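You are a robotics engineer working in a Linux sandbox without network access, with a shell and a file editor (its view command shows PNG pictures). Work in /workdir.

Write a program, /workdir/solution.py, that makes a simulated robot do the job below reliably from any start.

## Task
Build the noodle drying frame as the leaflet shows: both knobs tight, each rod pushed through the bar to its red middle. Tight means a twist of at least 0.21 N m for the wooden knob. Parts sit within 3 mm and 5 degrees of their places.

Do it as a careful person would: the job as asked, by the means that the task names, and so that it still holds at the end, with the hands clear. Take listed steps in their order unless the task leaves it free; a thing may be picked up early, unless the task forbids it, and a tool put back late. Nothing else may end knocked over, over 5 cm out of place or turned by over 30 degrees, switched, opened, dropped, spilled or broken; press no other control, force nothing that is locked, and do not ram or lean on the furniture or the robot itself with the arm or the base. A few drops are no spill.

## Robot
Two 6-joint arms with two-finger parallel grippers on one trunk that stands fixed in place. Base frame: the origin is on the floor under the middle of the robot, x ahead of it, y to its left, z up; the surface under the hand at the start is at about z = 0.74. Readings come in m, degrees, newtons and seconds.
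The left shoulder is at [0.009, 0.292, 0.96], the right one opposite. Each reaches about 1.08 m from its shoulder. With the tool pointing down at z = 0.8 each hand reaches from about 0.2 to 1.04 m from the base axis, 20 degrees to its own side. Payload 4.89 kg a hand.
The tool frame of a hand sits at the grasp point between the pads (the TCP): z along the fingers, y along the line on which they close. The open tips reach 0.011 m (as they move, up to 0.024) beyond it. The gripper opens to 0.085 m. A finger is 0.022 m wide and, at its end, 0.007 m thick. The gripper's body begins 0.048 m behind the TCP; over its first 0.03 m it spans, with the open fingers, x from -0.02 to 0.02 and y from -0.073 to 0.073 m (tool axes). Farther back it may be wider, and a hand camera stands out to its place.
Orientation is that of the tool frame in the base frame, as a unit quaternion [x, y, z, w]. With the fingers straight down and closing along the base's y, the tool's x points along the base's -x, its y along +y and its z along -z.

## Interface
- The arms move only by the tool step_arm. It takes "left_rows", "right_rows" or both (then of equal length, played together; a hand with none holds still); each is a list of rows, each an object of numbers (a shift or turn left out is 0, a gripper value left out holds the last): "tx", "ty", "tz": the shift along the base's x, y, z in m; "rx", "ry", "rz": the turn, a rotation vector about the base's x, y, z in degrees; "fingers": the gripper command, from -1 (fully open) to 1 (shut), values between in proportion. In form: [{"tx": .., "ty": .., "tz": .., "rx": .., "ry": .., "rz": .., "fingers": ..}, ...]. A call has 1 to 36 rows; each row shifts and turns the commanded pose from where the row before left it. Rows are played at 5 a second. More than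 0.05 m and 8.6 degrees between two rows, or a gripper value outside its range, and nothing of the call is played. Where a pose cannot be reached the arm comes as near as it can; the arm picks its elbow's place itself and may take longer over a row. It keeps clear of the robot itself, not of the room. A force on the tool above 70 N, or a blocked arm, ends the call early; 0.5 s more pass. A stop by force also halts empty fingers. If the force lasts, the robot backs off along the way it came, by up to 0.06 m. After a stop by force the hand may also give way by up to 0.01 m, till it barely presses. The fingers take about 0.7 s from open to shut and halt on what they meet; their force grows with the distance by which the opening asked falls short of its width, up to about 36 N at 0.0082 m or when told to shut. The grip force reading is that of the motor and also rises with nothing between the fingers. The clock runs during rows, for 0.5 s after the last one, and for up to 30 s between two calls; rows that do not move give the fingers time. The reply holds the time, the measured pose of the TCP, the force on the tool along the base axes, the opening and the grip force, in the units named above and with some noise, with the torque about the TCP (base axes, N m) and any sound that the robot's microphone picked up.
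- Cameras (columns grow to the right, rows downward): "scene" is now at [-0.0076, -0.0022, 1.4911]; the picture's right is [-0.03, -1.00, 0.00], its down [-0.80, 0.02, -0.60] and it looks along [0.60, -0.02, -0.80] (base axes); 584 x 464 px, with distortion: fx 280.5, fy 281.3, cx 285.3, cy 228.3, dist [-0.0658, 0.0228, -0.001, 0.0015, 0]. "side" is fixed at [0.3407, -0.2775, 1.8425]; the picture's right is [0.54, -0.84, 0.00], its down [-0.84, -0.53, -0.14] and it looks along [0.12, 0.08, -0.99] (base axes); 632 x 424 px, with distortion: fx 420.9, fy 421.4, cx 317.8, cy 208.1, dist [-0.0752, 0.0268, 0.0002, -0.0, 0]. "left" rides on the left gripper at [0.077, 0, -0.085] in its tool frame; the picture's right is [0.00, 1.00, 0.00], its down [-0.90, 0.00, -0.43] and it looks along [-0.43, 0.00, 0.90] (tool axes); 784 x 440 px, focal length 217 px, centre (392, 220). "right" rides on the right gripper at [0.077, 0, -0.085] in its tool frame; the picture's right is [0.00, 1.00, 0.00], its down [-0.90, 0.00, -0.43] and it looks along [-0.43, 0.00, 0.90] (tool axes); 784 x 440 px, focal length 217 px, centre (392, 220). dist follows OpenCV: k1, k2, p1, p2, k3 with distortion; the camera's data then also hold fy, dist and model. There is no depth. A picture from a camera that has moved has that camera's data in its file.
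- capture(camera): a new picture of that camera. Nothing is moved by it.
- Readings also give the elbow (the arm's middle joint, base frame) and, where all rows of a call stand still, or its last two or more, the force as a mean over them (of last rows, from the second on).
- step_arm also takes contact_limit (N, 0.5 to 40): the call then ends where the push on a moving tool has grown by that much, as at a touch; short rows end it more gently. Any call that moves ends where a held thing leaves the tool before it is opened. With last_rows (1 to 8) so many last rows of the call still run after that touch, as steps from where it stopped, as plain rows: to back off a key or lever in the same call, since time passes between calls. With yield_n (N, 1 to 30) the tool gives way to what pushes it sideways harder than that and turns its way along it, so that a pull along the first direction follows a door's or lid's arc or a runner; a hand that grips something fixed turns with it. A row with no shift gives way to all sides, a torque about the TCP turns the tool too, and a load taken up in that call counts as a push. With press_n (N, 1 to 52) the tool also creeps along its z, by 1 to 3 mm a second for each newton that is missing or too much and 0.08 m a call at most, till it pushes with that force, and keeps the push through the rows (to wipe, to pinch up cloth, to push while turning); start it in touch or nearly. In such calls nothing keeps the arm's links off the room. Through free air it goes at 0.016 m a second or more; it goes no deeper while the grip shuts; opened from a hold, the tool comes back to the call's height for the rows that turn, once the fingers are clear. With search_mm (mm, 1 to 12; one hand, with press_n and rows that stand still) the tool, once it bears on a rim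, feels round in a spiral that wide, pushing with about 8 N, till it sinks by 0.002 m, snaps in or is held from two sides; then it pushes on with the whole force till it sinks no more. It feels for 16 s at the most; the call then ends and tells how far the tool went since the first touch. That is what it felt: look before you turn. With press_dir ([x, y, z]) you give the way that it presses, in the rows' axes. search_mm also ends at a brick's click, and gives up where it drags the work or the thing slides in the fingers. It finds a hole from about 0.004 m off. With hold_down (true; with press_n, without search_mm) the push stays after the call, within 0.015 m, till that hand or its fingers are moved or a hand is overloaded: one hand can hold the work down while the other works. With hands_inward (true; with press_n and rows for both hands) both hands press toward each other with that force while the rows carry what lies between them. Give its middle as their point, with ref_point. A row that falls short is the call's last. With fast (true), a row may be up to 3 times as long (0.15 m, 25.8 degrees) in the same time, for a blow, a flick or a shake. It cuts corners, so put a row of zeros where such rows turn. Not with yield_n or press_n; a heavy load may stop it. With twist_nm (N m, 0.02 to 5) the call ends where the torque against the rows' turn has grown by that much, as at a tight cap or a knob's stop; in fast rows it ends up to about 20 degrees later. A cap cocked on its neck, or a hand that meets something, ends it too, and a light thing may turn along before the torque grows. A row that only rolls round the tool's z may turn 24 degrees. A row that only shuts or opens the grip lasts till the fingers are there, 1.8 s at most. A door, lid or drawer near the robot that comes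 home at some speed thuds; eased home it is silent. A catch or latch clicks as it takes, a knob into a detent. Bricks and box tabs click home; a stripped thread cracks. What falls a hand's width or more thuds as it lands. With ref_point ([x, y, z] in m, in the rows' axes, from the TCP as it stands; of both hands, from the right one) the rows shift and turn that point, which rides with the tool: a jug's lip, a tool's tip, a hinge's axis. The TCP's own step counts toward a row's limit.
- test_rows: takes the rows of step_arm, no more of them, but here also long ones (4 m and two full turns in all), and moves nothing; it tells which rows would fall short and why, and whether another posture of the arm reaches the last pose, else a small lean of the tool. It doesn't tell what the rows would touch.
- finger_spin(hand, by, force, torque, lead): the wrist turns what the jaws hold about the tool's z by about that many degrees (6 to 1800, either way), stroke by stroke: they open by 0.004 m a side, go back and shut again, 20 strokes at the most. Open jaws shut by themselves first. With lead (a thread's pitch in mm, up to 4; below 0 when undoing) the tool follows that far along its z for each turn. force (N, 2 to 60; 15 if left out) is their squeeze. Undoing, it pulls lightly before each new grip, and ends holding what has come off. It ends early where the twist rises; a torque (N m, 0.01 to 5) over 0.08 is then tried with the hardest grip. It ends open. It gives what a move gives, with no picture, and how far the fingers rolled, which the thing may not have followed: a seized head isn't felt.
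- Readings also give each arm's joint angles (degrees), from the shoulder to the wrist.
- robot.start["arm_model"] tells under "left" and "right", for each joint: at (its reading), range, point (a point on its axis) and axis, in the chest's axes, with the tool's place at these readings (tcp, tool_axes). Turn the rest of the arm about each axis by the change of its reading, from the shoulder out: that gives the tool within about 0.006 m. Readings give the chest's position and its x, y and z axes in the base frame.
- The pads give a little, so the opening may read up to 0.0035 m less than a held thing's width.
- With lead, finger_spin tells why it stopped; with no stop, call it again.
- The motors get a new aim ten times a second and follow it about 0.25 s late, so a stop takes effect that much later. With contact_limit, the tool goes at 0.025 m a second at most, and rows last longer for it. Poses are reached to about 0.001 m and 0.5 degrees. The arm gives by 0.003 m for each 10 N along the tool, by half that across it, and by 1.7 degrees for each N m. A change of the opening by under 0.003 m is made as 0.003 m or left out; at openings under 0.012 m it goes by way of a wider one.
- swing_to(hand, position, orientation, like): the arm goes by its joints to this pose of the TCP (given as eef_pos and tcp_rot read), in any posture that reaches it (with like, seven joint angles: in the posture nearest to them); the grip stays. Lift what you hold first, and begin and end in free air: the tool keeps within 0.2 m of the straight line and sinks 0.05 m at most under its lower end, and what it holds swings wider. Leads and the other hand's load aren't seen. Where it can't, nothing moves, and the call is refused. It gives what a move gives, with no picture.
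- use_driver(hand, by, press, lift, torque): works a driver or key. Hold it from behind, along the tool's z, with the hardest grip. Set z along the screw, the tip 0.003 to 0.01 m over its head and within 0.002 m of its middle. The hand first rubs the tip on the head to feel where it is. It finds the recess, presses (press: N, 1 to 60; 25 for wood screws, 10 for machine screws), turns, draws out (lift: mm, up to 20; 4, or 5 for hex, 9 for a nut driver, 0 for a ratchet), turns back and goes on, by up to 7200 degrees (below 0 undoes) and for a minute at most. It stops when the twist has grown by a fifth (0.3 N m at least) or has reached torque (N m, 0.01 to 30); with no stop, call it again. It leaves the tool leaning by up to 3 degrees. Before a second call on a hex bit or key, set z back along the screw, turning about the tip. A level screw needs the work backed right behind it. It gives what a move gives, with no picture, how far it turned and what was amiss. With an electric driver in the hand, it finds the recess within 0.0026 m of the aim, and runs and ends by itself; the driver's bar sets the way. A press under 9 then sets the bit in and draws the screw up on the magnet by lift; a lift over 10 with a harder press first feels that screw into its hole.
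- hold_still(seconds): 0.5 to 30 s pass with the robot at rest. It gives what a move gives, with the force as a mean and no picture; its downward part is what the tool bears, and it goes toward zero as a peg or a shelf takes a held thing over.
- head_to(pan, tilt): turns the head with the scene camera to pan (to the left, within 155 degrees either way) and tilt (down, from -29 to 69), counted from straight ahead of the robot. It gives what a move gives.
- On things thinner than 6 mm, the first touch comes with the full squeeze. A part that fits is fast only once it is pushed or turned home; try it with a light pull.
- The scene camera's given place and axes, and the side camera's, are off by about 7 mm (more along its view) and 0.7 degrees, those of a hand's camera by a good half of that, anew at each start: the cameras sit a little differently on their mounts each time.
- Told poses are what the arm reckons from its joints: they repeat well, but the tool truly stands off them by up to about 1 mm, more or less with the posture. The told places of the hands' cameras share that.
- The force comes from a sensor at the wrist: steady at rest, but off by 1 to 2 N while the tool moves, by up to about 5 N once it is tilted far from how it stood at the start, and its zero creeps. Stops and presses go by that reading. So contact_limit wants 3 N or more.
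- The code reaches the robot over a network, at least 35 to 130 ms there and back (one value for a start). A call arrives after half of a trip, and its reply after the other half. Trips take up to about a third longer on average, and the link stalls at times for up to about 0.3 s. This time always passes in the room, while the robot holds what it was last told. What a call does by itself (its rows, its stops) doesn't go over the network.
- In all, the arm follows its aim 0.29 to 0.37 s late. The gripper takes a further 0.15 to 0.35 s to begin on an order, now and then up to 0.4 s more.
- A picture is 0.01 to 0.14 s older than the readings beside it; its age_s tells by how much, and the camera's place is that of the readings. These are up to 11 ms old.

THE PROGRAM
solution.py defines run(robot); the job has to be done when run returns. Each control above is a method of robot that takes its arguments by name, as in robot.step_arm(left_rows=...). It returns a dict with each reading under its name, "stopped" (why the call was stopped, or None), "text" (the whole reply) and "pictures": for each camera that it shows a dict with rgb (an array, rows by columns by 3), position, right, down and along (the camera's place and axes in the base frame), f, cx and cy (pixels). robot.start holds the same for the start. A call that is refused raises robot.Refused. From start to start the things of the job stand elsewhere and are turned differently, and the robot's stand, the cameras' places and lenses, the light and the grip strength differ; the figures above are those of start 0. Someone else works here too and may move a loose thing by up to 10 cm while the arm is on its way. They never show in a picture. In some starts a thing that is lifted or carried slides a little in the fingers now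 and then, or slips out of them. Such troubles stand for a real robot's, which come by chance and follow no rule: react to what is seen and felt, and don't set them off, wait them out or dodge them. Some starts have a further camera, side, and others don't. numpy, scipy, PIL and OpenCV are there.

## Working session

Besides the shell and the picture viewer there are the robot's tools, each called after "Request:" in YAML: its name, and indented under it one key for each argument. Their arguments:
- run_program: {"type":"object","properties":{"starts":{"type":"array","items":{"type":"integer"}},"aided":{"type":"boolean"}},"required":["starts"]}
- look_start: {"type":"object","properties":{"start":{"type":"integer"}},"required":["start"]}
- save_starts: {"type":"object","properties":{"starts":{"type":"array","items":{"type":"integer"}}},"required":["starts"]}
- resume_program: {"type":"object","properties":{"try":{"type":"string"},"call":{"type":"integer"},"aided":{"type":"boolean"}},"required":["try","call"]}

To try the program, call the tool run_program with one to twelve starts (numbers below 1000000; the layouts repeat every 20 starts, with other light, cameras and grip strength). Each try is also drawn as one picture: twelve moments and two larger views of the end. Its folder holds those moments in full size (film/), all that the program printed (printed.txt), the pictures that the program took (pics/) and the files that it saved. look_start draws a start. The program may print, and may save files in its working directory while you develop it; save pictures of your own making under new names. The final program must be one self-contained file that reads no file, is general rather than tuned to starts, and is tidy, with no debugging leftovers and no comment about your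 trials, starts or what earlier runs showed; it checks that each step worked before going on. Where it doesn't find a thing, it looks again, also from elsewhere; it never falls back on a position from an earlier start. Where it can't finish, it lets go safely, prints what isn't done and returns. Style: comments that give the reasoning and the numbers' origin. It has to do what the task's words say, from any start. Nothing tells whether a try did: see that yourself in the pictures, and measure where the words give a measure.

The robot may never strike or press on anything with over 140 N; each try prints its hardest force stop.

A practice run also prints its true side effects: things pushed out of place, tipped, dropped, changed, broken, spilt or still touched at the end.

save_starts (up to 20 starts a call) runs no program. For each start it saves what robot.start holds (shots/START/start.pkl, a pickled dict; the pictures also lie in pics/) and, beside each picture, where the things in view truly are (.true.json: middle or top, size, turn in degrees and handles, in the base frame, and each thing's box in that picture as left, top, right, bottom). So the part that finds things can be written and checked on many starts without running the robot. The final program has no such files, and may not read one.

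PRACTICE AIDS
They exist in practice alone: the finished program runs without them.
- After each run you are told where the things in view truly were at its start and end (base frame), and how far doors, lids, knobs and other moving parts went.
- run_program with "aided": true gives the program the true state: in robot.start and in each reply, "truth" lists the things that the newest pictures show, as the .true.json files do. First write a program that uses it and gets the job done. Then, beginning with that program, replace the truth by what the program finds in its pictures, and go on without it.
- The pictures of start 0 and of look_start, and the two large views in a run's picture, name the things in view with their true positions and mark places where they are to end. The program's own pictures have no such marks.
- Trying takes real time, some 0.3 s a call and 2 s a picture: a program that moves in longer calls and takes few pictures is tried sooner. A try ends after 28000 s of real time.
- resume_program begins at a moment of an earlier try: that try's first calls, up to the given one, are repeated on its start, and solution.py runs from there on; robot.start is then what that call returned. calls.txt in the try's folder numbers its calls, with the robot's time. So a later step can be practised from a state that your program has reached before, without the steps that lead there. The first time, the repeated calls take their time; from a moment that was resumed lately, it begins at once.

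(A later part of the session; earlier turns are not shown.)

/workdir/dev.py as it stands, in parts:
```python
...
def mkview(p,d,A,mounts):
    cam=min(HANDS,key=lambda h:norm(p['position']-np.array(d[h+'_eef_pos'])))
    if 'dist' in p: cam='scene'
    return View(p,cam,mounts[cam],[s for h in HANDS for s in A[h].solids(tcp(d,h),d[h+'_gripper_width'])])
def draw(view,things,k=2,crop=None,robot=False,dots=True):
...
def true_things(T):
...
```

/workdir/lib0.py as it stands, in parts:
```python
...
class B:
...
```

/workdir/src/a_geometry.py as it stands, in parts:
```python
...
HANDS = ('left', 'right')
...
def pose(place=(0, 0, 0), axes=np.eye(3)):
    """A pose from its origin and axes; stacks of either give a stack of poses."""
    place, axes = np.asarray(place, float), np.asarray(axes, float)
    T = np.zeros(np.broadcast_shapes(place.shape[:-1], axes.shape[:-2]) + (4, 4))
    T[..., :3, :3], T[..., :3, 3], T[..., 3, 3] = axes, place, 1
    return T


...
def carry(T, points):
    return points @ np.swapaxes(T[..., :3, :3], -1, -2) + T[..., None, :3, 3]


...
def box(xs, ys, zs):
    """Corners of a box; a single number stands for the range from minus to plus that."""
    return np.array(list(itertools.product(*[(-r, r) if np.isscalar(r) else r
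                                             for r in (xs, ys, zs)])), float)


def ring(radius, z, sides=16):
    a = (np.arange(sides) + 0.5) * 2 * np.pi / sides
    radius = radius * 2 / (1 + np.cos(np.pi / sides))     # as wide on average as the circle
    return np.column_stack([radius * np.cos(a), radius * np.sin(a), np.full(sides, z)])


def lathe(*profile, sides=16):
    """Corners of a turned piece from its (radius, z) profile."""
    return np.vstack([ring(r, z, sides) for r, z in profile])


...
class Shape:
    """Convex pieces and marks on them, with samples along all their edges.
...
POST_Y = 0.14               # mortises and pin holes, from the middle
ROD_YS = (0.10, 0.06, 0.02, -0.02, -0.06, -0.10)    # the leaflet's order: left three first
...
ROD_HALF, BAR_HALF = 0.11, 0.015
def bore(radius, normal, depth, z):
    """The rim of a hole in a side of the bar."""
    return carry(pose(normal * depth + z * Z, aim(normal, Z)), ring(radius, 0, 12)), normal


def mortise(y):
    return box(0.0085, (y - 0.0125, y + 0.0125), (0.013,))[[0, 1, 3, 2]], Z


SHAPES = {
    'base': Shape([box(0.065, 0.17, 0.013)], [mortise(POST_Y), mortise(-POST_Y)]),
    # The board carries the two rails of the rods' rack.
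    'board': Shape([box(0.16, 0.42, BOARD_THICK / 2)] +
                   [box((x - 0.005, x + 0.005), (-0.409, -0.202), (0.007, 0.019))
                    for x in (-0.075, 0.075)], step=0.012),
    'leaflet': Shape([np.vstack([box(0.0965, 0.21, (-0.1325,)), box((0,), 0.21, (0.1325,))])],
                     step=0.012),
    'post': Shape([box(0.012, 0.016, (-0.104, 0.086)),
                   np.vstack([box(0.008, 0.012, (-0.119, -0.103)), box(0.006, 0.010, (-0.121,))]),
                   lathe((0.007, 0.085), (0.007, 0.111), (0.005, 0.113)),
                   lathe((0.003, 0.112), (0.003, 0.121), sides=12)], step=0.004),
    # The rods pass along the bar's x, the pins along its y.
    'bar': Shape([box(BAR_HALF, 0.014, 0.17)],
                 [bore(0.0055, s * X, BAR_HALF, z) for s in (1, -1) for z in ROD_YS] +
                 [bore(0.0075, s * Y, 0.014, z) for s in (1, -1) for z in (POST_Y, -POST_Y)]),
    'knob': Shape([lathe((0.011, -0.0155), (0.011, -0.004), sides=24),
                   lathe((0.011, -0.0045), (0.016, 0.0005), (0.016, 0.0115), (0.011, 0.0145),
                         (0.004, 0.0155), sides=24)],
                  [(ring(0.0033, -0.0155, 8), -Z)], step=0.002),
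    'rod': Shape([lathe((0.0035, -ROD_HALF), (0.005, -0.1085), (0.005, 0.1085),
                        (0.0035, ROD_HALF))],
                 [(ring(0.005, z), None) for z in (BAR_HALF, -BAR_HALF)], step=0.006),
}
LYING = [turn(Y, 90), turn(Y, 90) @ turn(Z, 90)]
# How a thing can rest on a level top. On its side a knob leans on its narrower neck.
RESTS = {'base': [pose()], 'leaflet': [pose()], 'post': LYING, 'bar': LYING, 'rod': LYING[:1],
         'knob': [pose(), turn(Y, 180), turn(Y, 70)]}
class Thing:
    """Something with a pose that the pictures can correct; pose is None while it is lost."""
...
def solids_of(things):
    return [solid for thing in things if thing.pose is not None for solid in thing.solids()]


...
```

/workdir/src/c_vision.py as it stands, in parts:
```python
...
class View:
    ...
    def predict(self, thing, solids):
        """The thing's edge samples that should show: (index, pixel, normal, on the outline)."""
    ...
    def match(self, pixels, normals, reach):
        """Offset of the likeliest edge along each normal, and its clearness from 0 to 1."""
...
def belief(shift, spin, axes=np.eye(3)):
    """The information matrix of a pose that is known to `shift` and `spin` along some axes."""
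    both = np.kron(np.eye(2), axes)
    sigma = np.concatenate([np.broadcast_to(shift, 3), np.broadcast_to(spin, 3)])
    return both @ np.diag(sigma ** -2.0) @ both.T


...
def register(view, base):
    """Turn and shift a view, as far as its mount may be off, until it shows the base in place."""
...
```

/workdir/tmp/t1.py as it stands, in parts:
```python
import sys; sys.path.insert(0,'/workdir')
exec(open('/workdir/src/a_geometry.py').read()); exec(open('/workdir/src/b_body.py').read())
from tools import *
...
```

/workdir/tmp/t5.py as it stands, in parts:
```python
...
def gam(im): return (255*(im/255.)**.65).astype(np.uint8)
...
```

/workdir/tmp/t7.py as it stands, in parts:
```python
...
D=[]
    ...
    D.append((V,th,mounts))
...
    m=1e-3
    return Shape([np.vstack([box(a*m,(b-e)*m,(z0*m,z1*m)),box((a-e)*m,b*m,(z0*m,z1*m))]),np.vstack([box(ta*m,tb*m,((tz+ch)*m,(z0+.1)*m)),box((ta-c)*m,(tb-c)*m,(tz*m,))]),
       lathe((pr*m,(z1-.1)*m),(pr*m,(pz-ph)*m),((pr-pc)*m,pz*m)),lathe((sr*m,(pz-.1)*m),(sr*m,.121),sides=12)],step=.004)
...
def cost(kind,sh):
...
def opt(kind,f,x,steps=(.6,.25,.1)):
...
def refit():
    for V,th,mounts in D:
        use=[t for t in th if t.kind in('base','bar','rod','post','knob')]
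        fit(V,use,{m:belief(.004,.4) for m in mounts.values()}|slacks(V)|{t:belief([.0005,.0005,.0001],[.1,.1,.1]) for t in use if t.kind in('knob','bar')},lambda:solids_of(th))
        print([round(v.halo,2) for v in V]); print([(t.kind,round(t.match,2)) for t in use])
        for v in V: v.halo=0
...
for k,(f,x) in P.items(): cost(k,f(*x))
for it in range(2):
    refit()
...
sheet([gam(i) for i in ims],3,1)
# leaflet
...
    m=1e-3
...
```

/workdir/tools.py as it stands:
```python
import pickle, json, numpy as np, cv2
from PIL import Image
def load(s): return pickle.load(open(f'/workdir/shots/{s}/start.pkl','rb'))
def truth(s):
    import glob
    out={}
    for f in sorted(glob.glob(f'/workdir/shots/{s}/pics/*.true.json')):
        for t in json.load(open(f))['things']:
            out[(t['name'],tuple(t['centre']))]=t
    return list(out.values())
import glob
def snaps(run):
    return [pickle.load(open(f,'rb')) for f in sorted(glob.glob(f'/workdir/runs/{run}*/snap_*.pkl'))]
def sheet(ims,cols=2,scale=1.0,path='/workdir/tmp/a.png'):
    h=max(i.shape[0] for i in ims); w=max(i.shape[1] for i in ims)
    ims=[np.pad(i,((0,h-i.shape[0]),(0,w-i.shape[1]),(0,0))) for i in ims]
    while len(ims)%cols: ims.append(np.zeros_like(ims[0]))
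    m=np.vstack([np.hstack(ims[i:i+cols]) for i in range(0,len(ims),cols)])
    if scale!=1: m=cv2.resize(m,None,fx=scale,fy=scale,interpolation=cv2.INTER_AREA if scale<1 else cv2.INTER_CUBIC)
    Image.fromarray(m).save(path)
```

```bash
cd /workdir && python3 - <<'E'
s=open('tmp/t7.py').read()
s=s.replace("def post(a,b,z0,z1,ta,tb,tz,c,ch,pr,pz,pc,ph,sr):","def post(a,b,z0,z1,ta,tb,tz,c,ch,pr,pz,pc,ph,sr,e):")
s=s.replace("Shape([box(a*m,b*m,(z0*m,z1*m)),np.vstack([box(ta","Shape([np.vstack([box(a*m,(b-e)*m,(z0*m,z1*m)),box((a-e)*m,b*m,(z0*m,z1*m))]),np.vstack([box(ta")
a=s.index("P={'post'")
s=s[:a]+'''P={'post':(post,[12,16,-103.5,86,8,12.1,-121.2,2,2,7,112.3,1.5,3,2.5,1.5]),'knob':(knob,[10.6,-15.4,-6.6,15.8,-1.45,11.35,11.15,15.3,15.6,3.45]),'bar':(bar,[15.05,13.95,170,5.25,7.25]),
 'base':(base,[65,170,-9.65,13,8.4,12.4]),'rod':(rod,[4.95,110,1.65,3,15]),'board':(board,[159.5,419.5,6.5,75,5,-409,-203,22.7])}
for k,(f,x) in P.items(): cost(k,f(*x))
for it in range(2):
    refit()
    for k in('post','base'): f,x=P[k]; P[k]=(f,opt(k,f,x))
V,th,_=D[0]; K=[t for t in th if t.kind=='knob']; Q=[t for t in th if t.kind=='post']; B=[t for t in th if t.kind=='base'][0]
ims=[draw(V[i-6],th,5,(K[k].pose[:3,3],500,500)) for i,k in ((9,0),(10,1))]
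ims+=[draw(V[1],th,5,(carry(Q[0].pose,np.array([[0,0,-.108]]))[0],500,500)),draw(V[6],th,4,(carry(B.pose,np.array([[.04,-.165,0]]))[0],500,500)),draw(V[7],th,4,(carry(B.pose,np.array([[-.06,-.165,0]]))[0],500,500))]
V,th,_=D[1]; K=[t for t in th if t.kind=='knob']; Q=[t for t in th if t.kind=='post']
ims+=[draw(V[7],th,5,(carry(Q[1].pose,np.array([[0,0,.1]]))[0],500,500))]
sheet([gam(i) for i in ims],3,1)
# leaflet
def leaf(f,t,w,h,b):
    m=1e-3
    return Shape([np.vstack([box((f*m,b*m),w*m,(-.1325,)),box((t*m,),w*m,(h*m,))])],step=.012)
L=[t for t in th if t.kind=='leaflet'][0]; best=[]
for t in range(-40,100,4):
  for f in (-99,-96.5,-94):
    L.shape=leaf(f,t,210,132.5,96.5); n=0
    for v in V[:5]:
        i,px,nn,o=v.predict(L,[]); 
        if len(i): off,cl=v.match(px,nn,3); n+=(cl*np.exp(-off**2/4)).sum()
    best.append((round(n),t,f))
print(sorted(best)[-8:])
'''
open('tmp/t7.py','w').write(s)
E
time python3 tmp/t7.py
```

```text
[np.float64(0.06), np.float64(0.13), np.float64(0.18), np.float64(0.04), np.float64(0.08), np.float64(0.01), np.float64(0.0), np.float64(0.02), np.float64(-0.06), np.float64(-0.07), np.float64(-0.09)]
[('post', np.float64(0.93)), ('post', np.float64(0.91)), ('bar', np.float64(0.91)), ('rod', np.float64(0.97)), ('rod', np.float64(0.97)), ('rod', np.float64(0.97)), ('rod', np.float64(0.97)), ('rod', np.float64(0.97)), ('rod', np.float64(0.96)), ('knob', np.float64(0.91)), ('knob', np.float64(0.92)), ('base', np.float64(0.99))]
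[np.float64(-0.01), np.float64(-0.02), np.float64(0.0), np.float64(0.0), np.float64(0.0), np.float64(-0.1), np.float64(-0.05), np.float64(0.09), np.float64(-0.02), np.float64(-0.01), np.float64(-0.01), np.float64(-0.01), np.float64(-0.04), np.float64(-0.05)]
[('post', np.float64(0.94)), ('post', np.float64(0.93)), ('bar', np.float64(0.92)), ('rod', np.float64(0.94)), ('rod', np.float64(0.93)), ('rod', np.float64(0.94)), ('rod', np.float64(0.95)), ('rod', np.float64(0.94)), ('rod', np.float64(0.93)), ('knob', np.float64(0.93)), ('knob', np.float64(0.92)), ('base', np.float64(1.0))]
post start 0.33216111168249157
post [12.15, 16.0, -103.65, 85.4, 8.0, 12.1, -121.2, 2.0, 2.0, 7.0, 112.2, 1.4, 3.95, 1.9, 1.5] 0.2599374145867877
base start 0.12837935961860014
base [65.0, 170.0, -9.65, 13.0, 8.4, 12.4] 0.12837935961860014
[np.float64(0.05), np.float64(0.03), np.float64(0.04), np.float64(-0.04), np.float64(0.03), np.float64(0.01), np.float64(0.0), np.float64(0.03), np.float64(-0.06), np.float64(-0.07), np.float64(-0.09)]
[('post', np.float64(0.94)), ('post', np.float64(0.92)), ('bar', np.float64(0.91)), ('rod', np.float64(0.97)), ('rod', np.float64(0.97)), ('rod', np.float64(0.97)), ('rod', np.float64(0.97)), ('rod', np.float64(0.97)), ('rod', np.float64(0.96)), ('knob', np.float64(0.9)), ('knob', np.float64(0.92)), ('base', np.float64(0.99))]
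[np.float64(-0.01), np.float64(-0.02), np.float64(0.0), np.float64(0.0), np.float64(0.0), np.float64(-0.1), np.float64(-0.06), np.float64(0.08), np.float64(-0.06), np.float64(-0.02), np.float64(-0.01), np.float64(-0.02), np.float64(-0.05), np.float64(-0.05)]
[('post', np.float64(0.96)), ('post', np.float64(0.94)), ('bar', np.float64(0.92)), ('rod', np.float64(0.94)), ('rod', np.float64(0.94)), ('rod', np.float64(0.94)), ('rod', np.float64(0.95)), ('rod', np.float64(0.94)), ('rod', np.float64(0.94)), ('knob', np.float64(0.92)), ('knob', np.float64(0.91)), ('base', np.float64(1.0))]
post start 0.23987037324066607
post [12.15, 16.0, -103.75, 85.5, 8.0, 12.1, -121.2, 2.0, 2.0, 7.0, 111.95, 1.2, 3.45, 1.75, 1.5] 0.2302489100138429
base start 0.1289697601623854
base [65.0, 169.9, -9.65, 13.0, 8.4, 12.4] 0.12504377002034114
[(203, 52, -94), (204, 40, -94), (204, 92, -94), (205, 84, -94), (206, 88, -94), (208, 56, -99), (210, 44, -94), (213, 48, -94)]
real	0m28.065s
user	0m27.864s
sys	0m0.646s
```

View /workdir/tmp/a.png

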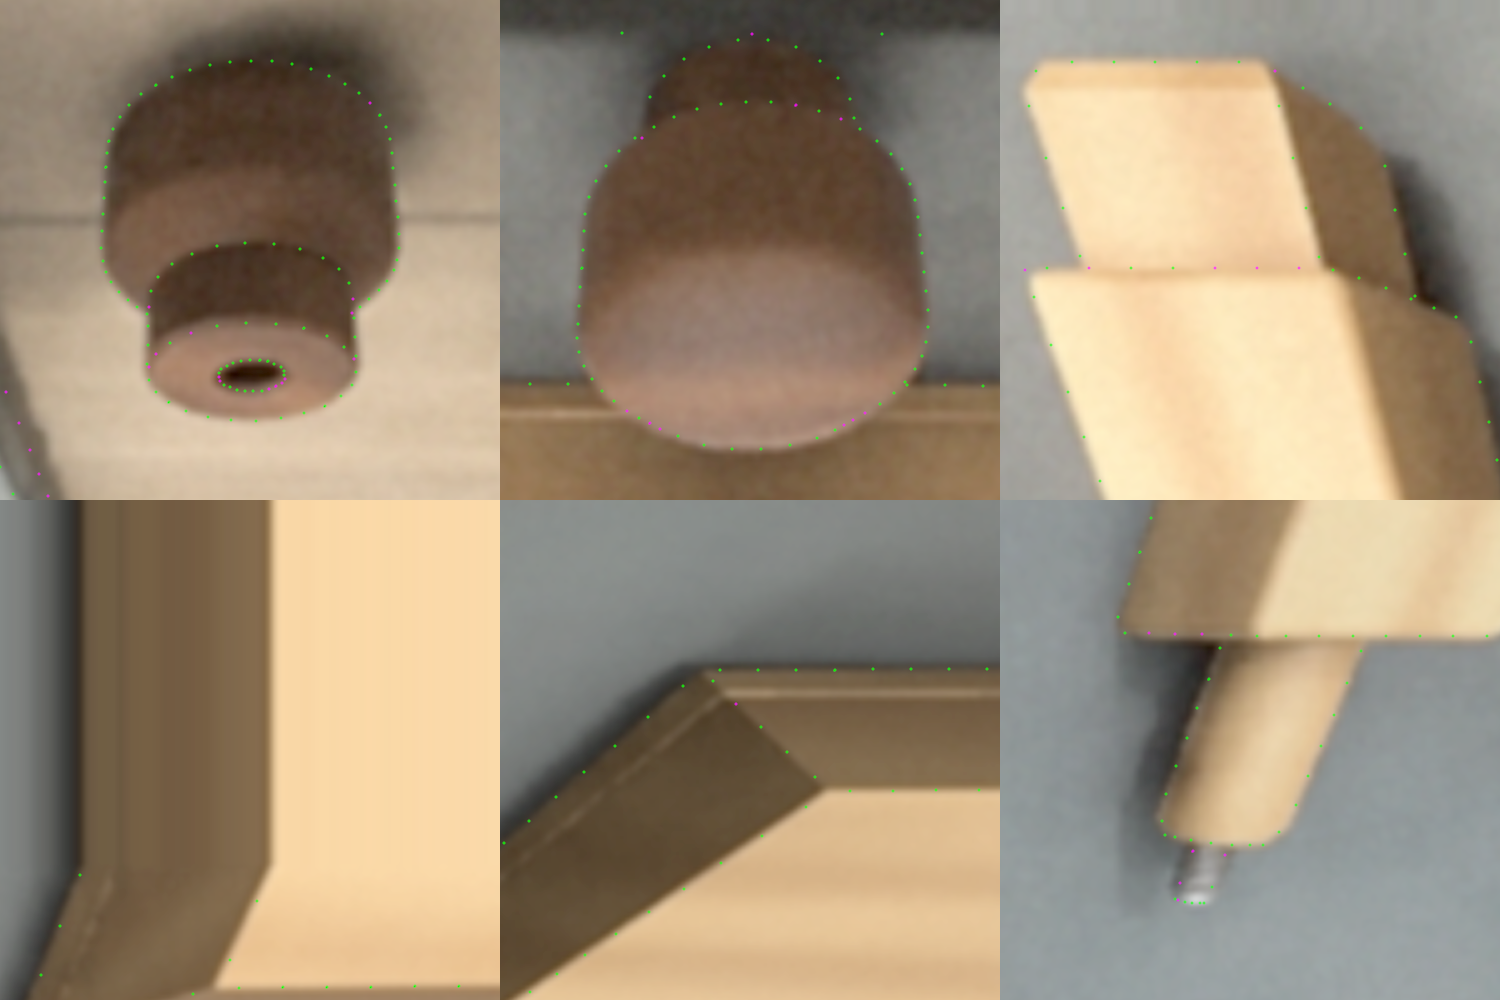

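```bash
cd /workdir && python3 - <<'E'
s=open('src/a_geometry.py').read()
a=s.index("SHAPES = {"); b=s.index("LYING = ")
s=s[:a]+'''SHAPES = {
    'base': Shape([np.vstack([box(0.065, 0.17, (-0.0097, 0.013)), box(0.061, 0.166, (-0.013,))])],
                  [mortise(POST_Y), mortise(-POST_Y)]),
    # The board carries the two rails of the rods' rack.
    'board': Shape([box(0.1595, 0.4195, (-0.007, 0.0066))] +
                   [box((x - 0.005, x + 0.005), (-0.409, -0.203), (0.006, 0.0227))
                    for x in (-0.075, 0.075)], step=0.012),
    'leaflet': Shape([np.vstack([box(0.0965, 0.21, (-0.1325,)), box((0,), 0.21, (0.1325,))])],
                     step=0.012),
    # Body, tenon, pin and threaded stud.
    'post': Shape([np.vstack([box(0.012, 0.0145, (-0.1038, 0.0857)),
                              box(0.0105, 0.016, (-0.1038, 0.0857))]),
                   np.vstack([box(0.008, 0.012, (-0.119, -0.1037)), box(0.006, 0.01, (-0.121,))]),
                   lathe((0.007, 0.0856), (0.007, 0.1087), (0.0057, 0.112)),
                   lathe((0.0025, 0.1119), (0.0025, 0.121), sides=12)], step=0.004),
    # The rods pass along the bar's x, the pins along its y.
    'bar': Shape([box(BAR_HALF, 0.014, 0.17)],
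                 [bore(0.0053, s * X, BAR_HALF, z) for s in (1, -1) for z in ROD_YS] +
                 [bore(0.0073, s * Y, 0.014, z) for s in (1, -1) for z in (POST_Y, -POST_Y)]),
    # Neck and head.
    'knob': Shape([lathe((0.0106, -0.0155), (0.0106, -0.0065), sides=24),
                   lathe((0.0106, -0.0066), (0.0158, -0.0015), (0.0158, 0.0113), (0.0112, 0.0155),
                         sides=24)], [(ring(0.0034, -0.0155, 8), -Z)], step=0.002),
    'rod': Shape([lathe((0.0033, -ROD_HALF), (0.005, -0.107), (0.005, 0.107), (0.0033, ROD_HALF))],
                 [(ring(0.005, z), None) for z in (BAR_HALF, -BAR_HALF)], step=0.006),
}
'''+s[b:]
s=s.replace("box(0.0085, (y - 0.0125, y + 0.0125), (0.013,))","box(0.0084, (y - 0.0124, y + 0.0124), (0.013,))")
open('src/a_geometry.py','w').write(s)
E
cat > tmp/t8.py <<'E'
exec(open('/workdir/dev.py').read())
D=[]
for s in (0,1,3,4,7,8,12,16,19):
  st=load(s); A={h:Arm(st,h) for h in HANDS}; T=truth(s); th=true_things(T)
  mounts={c:Thing(T=pose()) for c in ('left','right','scene')}
  base=[t for t in th if t.kind=='base'][0]; L=[t for t in th if t.kind=='leaflet'][0]
  v=mkview(st['pictures']['scene'],st,A,mounts); register(v,base)
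  fit([v],[t for t in th if t.kind!='leaflet'],{v.slack:belief(.02,2)},lambda:solids_of(th)); D.append((v,L))
def leaf(f,t,w,h,b):
    m=1e-3
    return Shape([np.vstack([box((f*m,b*m),w*m,(-.1325,)),box((t*m,),w*m,(h*m,))])],step=.012)
best=[]
for t in range(-20,100,4):
  for f in (-100,-96.5,-93,-90):
   for h in (126,132.5):
    sh=leaf(f,t,210,h,96.5); n=0
    for v,L in D:
        L.shape=sh; i,px,nn,o=v.predict(L,[]); 
        if len(i): off,cl=v.match(px,nn,2); n+=(cl*np.exp(-off**2/1)).sum()
    best.append((round(n),t,f,h))
print(sorted(best)[-8:]); _,t,f,h=max(best); ims=[]
for v,L in D:
    L.shape=leaf(f,t,210,h,96.5); ims.append(draw(v,[L],3,(L.pose[:3,3],500,440)))
sheet(ims,3,1)
E
python3 tmp/t8.py
```

```text
[(611, 56, -90, 132.5), (612, 68, -93, 126), (614, 36, -93, 132.5), (623, 48, -93, 126), (647, 52, -93, 126), (653, 40, -93, 132.5), (677, 52, -93, 132.5), (684, 56, -93, 132.5)]
```

View /workdir/tmp/a.png

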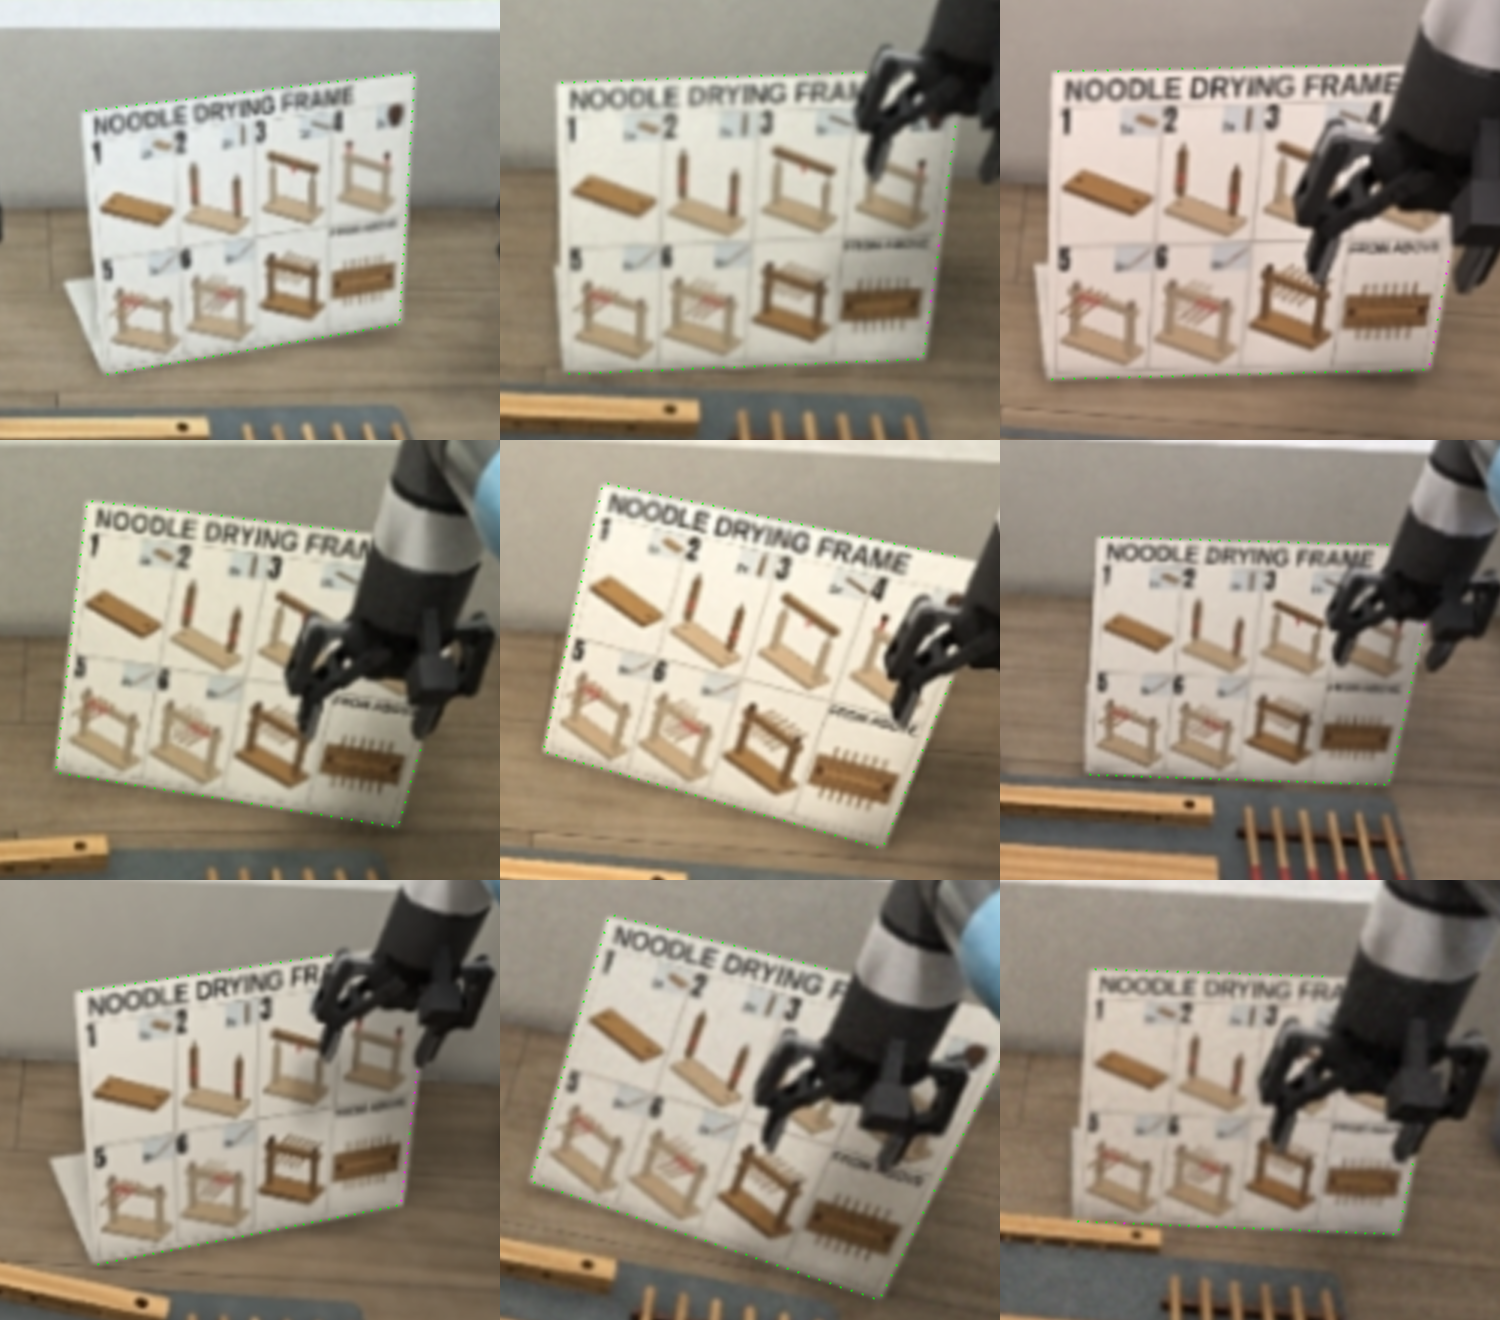

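```bash
cd /workdir && python3 - <<'E'
s=open('src/a_geometry.py').read()
s=s.replace("""    'leaflet': Shape([np.vstack([box(0.0965, 0.21, (-0.1325,)), box((0,), 0.21, (0.1325,))])],
                     step=0.012),""","""    'leaflet': Shape([np.vstack([box(0.094, 0.21, (-0.1325,)), box((0.056,), 0.21, (0.1325,))])],
                     step=0.012),""")
open('src/a_geometry.py','w').write(s)
E
cut -c1-420 runs/004_start0/printed.txt | grep -v '^  ' | sed -n '1,200p' | grep -i -E 'spin|stop=[^N]|roll' | head -30; echo; cut -c1-200 runs/003_start0/printed.txt | head -40; tail -n +60 runs/004_start0/solution.py | head -70
```

```text
spin           t=235.8 p=[0.5035, -0.1905, 1.0408] q=[1.0, 0.002, 0.007, 0.008] F=[-0.2, 1.3, 1.9] T=[-0.16, -0.05, -0.02] w=0.0464 g=0.0 j=[43.7, 35.4, 0.0, 58.3, 94.9, 89.8, -136.1] stop=None {'fingers rolled': 720.0, 'strokes': 7}
['t: 235.8', 'fingers rolled: 720.0', 'strokes: 7']
spin           t=305.1 p=[0.504, -0.1895, 1.0447] q=[0.985, -0.17, 0.004, 0.005] F=[-0.2, 0.4, -0.3] T=[-0.05, -0.03, -0.01] w=0.0852 g=0.0 j=[43.6, 35.5, 0.0, 57.5, 93.8, 89.8, -156.0] stop=None {'fingers rolled': 380.0, 'strokes': 3}
['t: 305.1', 'fingers rolled: 380.0', 'strokes: 3']
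spin           t=358.6 p=[0.5043, -0.1878, 1.0444] q=[0.986, -0.166, 0.002, 0.001] F=[-0.2, 0.4, -0.2] T=[-0.03, -0.05, -0.02] w=0.0452 g=0.0 j=[43.6, 35.8, 0.0, 56.9, 92.9, 90.0, -155.5] stop=None {'fingers rolled': 720.0, 'strokes': 5}
['t: 358.6', 'fingers rolled: 720.0', 'strokes: 5']
spin           t=396.7 p=[0.5052, -0.1891, 1.0447] q=[0.935, 0.354, 0.005, 0.004] F=[-0.2, 0.5, -0.2] T=[-0.05, -0.02, -0.02] w=0.0448 g=0.0 j=[43.7, 35.7, 0.0, 57.1, 93.4, 90.3, -94.9] stop=the twist at the wrist rose to the torque asked for {'fingers rolled': 305.0, 'strokes': 4}
['t: 396.7', 'fingers rolled: 305.0', 'strokes: 4', 'stopped: the twist at the wrist rose to the torque asked for']
spin           t=485.9 p=[0.5064, 0.0893, 1.0332] q=[0.001, 1.0, -0.004, 0.001] F=[-0.3, 0.2, -0.7] T=[-0.02, -0.04, -0.02] w=0.046 g=0.1 j=[22.4, 8.1, 0.0, 97.6, 105.9, 89.6, 22.3] stop=None {'fingers rolled': 720.0, 'strokes': 6}
['t: 485.9', 'fingers rolled: 720.0', 'strokes: 6']
spin           t=541.6 p=[0.5052, 0.0898, 1.0316] q=[0.001, 1.0, -0.009, 0.0] F=[0.0, -0.2, -0.6] T=[0.06, 0.0, -0.01] w=0.046 g=0.1 j=[22.1, 7.9, 0.0, 98.2, 106.5, 89.0, 22.0] stop=None {'fingers rolled': 720.0, 'strokes': 6}
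['t: 541.6', 'fingers rolled: 720.0', 'strokes: 6']
spin           t=598.0 p=[0.5045, 0.0904, 1.0298] q=[0.001, 1.0, -0.009, -0.001] F=[-0.3, -0.3, -0.6] T=[0.05, -0.04, -0.01] w=0.046 g=0.1 j=[22.1, 7.9, 0.0, 98.4, 106.5, 89.0, 22.0] stop=None {'fingers rolled': 720.0, 'strokes': 6}
['t: 598.0', 'fingers rolled: 720.0', 'strokes: 6']
spin           t=612.0 p=[0.5045, 0.0908, 1.0302] q=[0.19, 0.982, -0.011, 0.001] F=[-0.2, -0.1, -0.4] T=[0.03, -0.03, -0.02] w=0.046 g=0.0 j=[22.0, 7.8, 0.0, 98.4, 106.5, 88.8, 0.0] stop=the twist at the wrist rose to the torque asked for {'fingers rolled': 14.0, 'strokes': 2}
['t: 612.0', 'fingers rolled: 14.0', 'strokes: 2', 'stopped: the twist at the wrist rose to the torque asked for']

above          t=3.1 p=[0.5393, 0.2361, 0.9502] q=[-0.001, 0.94, 0.0, -0.342] F=[-1.0, -0.6, 0.5] T=[0.14, -0.16, -0.08] w=0.0552 g=0.1 j=[4.5, 28.4, 0.0, 81.6, 70.1, 87.1, 3.5] stop=None {}
      frame post [0.539, 0.31, 0.766] -90.0 90 {}
      frame post [0.539, 0.235, 0.766] -90.0 90 {}
down           t=7.3 p=[0.54, 0.2346, 0.7813] q=[0.0, 0.94, 0.001, -0.341] F=[-0.9, -0.3, 0.5] T=[0.1, -0.14, -0.05] w=0.0552 g=0.0 j=[4.6, 40.0, 0.0, 90.5, 90.6, 87.1, 3.6] stop=None {}
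grip           t=9.5 p=[0.54, 0.2346, 0.7814] q=[0.0, 0.94, 0.001, -0.341] F=[-0.7, -0.4, 0.1] T=[0.11, -0.11, -0.07] w=0.032 g=35.9 j=[4.6, 40.0, 0.0, 90.5, 90.7, 87.1, 3.6] stop=None {}
lift           t=11.1 p=[0.5401, 0.2355, 0.9307] q=[0.001, 0.94, -0.003, -0.342] F=[-0.7, -0.5, -1.1] T=[0.11, -0.08, -0.07] w=0.032 g=35.5 j=[4.4, 29.4, 0.0, 83.1, 72.6, 86.9, 3.2] stop=None {}
      frame post [0.539, 0.31, 0.766] -90.0 90 {}
      frame post [0.539, 0.235, 0.915] -90.0 90 {}
turned         t=14.2 p=[0.5195, 0.2355, 0.9493] q=[0.0, 0.906, 0.0, 0.423] F=[1.1, 1.7, 0.2] T=[-0.16, 0.23, -0.2] w=0.032 g=35.9 j=[10.1, 8.7, 0.0, 145.1, 203.4, 97.7, 6.5] stop=None {}
      frame post [0.539, 0.31, 0.766] -90.0 90 {}
      frame post [0.534, 0.235, 0.948] -90.0 0 {}
over           t=20.1 p=[0.4899, -0.1905, 0.9081] q=[0.0, 0.906, 0.0, 0.423] F=[0.9, 1.7, 0.0] T=[-0.15, 0.22, -0.17] w=0.032 g=35.5 j=[56.4, 40.9, 0.0, 93.1, 167.4, 129.6, 44.1] stop=None {}
[ 0.48985896 -0.19028783  0.90203273]
      frame post [0.539, 0.31, 0.766] -90.0 90 {}
      frame post [0.504, -0.19, 0.907] -90.0 0 {}
in0            t=22.4 p=[0.4901, -0.1914, 0.9046] q=[0.0, 0.906, 0.0, 0.423] F=[1.0, 1.9, 0.5] T=[-0.16, 0.29, -0.2] w=0.032 g=35.6 j=[56.4, 41.3, 0.0, 92.9, 167.6, 129.6, 44.2] stop=None {}
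in1            t=23.6 p=[0.4892, -0.1914, 0.9025] q=[0.0, 0.907, -0.001, 0.422] F=[0.9, 1.8, -0.1] T=[-0.14, 0.21, -0.19] w=0.032 g=35.4 j=[56.5, 41.5, 0.0, 93.1, 167.9, 129.7, 44.2] stop=None {}
in2            t=24.9 p=[0.4894, -0.1912, 0.9005] q=[-0.001, 0.906, 0.0, 0.423] F=[0.8, 2.0, 0.8] T=[-0.11, 0.17, -0.17] w=0.032 g=35.8 j=[56.5, 41.7, 0.0, 93.1, 168.1, 129.7, 44.2] stop=None {}
in3            t=26.2 p=[0.4898, -0.191, 0.8973] q=[0.0, 0.906, 0.001, 0.423] F=[1.4, 2.2, -0.6] T=[-0.04, 0.1, -0.15] w=0.032 g=36.0 j=[56.5, 42.0, 0.0, 93.1, 168.5, 129.8, 44.1] stop=None {}
in4            t=27.5 p=[0.49, -0.1907, 0.8952] q=[0.0, 0.906, 0.001, 0.423] F=[1.2, 2.2, 0.4] T=[-0.1, 0.22, -0.16] w=0.032 g=35.3 j=[56.4, 42.2, 0.0, 93.2, 168.7, 129.7, 44.1] stop=None {}
in5            t=28.8 p=[0.49, -0.1907, 0.8927] q=[0.0, 0.907, 0.0, 0.422] F=[0.9, 1.9, -0.3] T=[-0.09, 0.2, -0.18] w=0.032 g=36.0 j=[56.4, 42.4, 0.0, 93.2, 169.0, 129.6, 44.1] stop=None {}
in6            t=30.0 p=[0.4898, -0.191, 0.8904] q=[0.0, 0.906, 0.001, 0.423] F=[1.6, 2.5, 0.3] T=[-0.03, 0.18, -0.16] w=0.032 g=35.7 j=[56.5, 42.7, 0.0, 93.2, 169.2, 129.8, 44.1] stop=None {}
in7            t=31.3 p=[0.4899, -0.1908, 0.8878] q=[-0.001, 0.906, 0.001, 0.423] F=[1.4, 2.2, -0.4] T=[-0.11, 0.2, -0.18] w=0.032 g=36.0 j=[56.4, 42.9, 0.0, 93.3, 169.5, 129.7, 44.1] stop=None {}
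in8            t=32.6 p=[0.4898, -0.191, 0.8853] q=[0.0, 0.906, 0.0, 0.423] F=[1.3, 2.0, -0.2] T=[-0.11, 0.23, -0.16] w=0.032 g=35.9 j=[56.4, 43.1, 0.0, 93.3, 169.7, 129.6, 44.1] stop=None {}
in9            t=33.9 p=[0.49, -0.1906, 0.885] q=[0.0, 0.906, -0.001, 0.423] F=[1.3, 2.8, 3.9] T=[-0.14, 0.27, -0.17] w=0.032 g=35.7 j=[56.4, 43.2, 0.0, 93.4, 170.0, 129.7, 44.1] stop=None {}
in10           t=35.2 p=[0.4898, -0.1906, 0.885] q=[-0.001, 0.905, 0.0, 0.424] F=[1.0, 3.8, 9.5] T=[-0.05, 0.28, -0.17] w=0.032 g=36.1 j=[56.5, 43.3, 0.0, 93.3, 170.1, 129.8, 44.2] stop=None {}
in11           t=36.4 p=[0.4896, -0.1908, 0.885] q=[-0.002, 0.905, 0.001, 0.425] F=[0.5, 6.0, 15.6] T=[0.02, 0.31, -0.19] w=0.032 g=35.9 j=[56.6, 43.4, 0.0, 93.2, 170.0, 130.1, 44.2] stop=None {}
t: 36.4
left_eef_pos: [0.4896, -0.1908, 0.885]
left_tcp_rot: [-0.002, 0.905, 0.001, 0.425]
left_contact_force: [0.5, 6.0, 15.6]
left_mean force: [0.55, 5.96, 15.35]
left_wrist_torque: [0.02, 0.31, -0.19]
left_gripper_width: 0.032
left_grip_force: 35.9
left_joint angles: [56.6, 43.4, 0.0, 93.2, 170.0, 130.1, 44.2]
left_elbow: [0.2151, 0.1731, 1.2691]
right_eef_pos: [0.5498, -0.4798, 1.0304]
right_tcp_rot: [0.001, 1.0, 0.0, 0.0]
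right_contact_force: [-0.1, 0.3, 0.0]
    b.go(h,[0.65,0.0,1.08],R0,fingers=-0.4)
    for z in (0.9,0.84,0.82):
        t=tr(b,'bar')[0]; c=np.array(t['centre']); Rg=rot([0,0,1],t['yaw'])@DOWN
        b.go(h,[c[0],c[1],z],Rg); b.snap(h)
    t=tr(b,'bar')[0]; c=np.array(t['centre'])
    b.go(h,[c[0],c[1],0.781],Rg,contact_limit=5); rep(b,h,'down'); grip(b,h); rep(b,h,'grip'); b.snap(h)
    c=np.array(tr(b,'bar')[0]['centre']); p,R=b.pose(h); off=R.T@(c-p)
    b.go(h,[c[0]+0.03,c[1],0.85]); b.go(h,[c[0]+0.03,c[1],1.05]); rep(b,h,'lift'); tr(b,'bar')
    tgt=np.array([0.505,-0.05,0.984])-R0@off
    b.go(h,tgt+[0,0,0.05],R0); fine(b,h,tgt+[0,0,0.04],R0); rep(b,h,'over'); tr(b,'bar'); b.snap(h)
    p,R=look_at([0.42,-0.33,1.06],[0.505,-0.17,1.0]); b.go('right',p,R); rep(b,'right','look'); b.snap('right'); b.snap('scene')
    for k in range(16):
        b.call('step_arm',left_rows=[{'tz':-0.003},{},{}]); rep(b,h,'in%d'%k)
        if abs(b.last['left_contact_force'][2])>15: break
    tr(b,'bar'); b.snap('right')
    grip(b,h,0.06); p,R=b.pose(h); b.go(h,p+[0,0,0.1]); tr(b,'bar'); tr(b,'post')
    for kp,my in [([0.706,0.13,0.769],-0.19),([0.392,0.119,0.769],0.09)]:
        b.go(h,[kp[0],kp[1]+0.1,1.1],DOWN)
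        Rg=DOWN if my<0 else rot([0,0,1],0)@DOWN
        for z in (0.9,0.83):
            c=np.array(near(tr(b,'knob'),kp)['centre']); b.go(h,[c[0],c[1],z],Rg,fingers=-0.3)
        c=np.array(near(tr(b,'knob'),kp)['centre']); b.snap(h)
        fine(b,h,np.array([c[0],c[1],0.784]),Rg); grip(b,h); rep(b,h,'grip'); b.snap(h)
        c=np.array(near(tr(b,'knob'),c)['centre']); p,R=b.pose(h); off=R.T@(c-p)
        b.go(h,[c[0],c[1],1.08]); tr(b,'knob')
        tgt=np.array([0.505,my,0.998+0.0155])-DOWN@off
        b.go(h,tgt+[0,0,0.04],DOWN); fine(b,h,tgt+[0,0,0.014],DOWN); rep(b,h,'over'); tr(b,'knob'); b.snap(h); b.snap('right')
        for k in range(10):
            b.call('step_arm',left_rows=[{'tz':-0.0015},{},{}]); rep(b,h,'in%d'%k)
            if abs(b.last['left_contact_force'][2])>5: break
        tr(b,'knob'); b.snap('right')
        for k in range(4):
            r=b.call('finger_spin',hand=h,by=720,force=20,torque=0.3,lead=1.0); rep(b,h,'spin'); print([l for l in r['text'].split('\n') if not l.startswith(('left_','right_','chest','head'))]); tr(b,'knob'); b.snap('right')
            if r['stopped']: break
        grip(b,h,0.06); p,R=b.pose(h); b.go(h,p+[0,0,0.07]); tr(b,'')
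```

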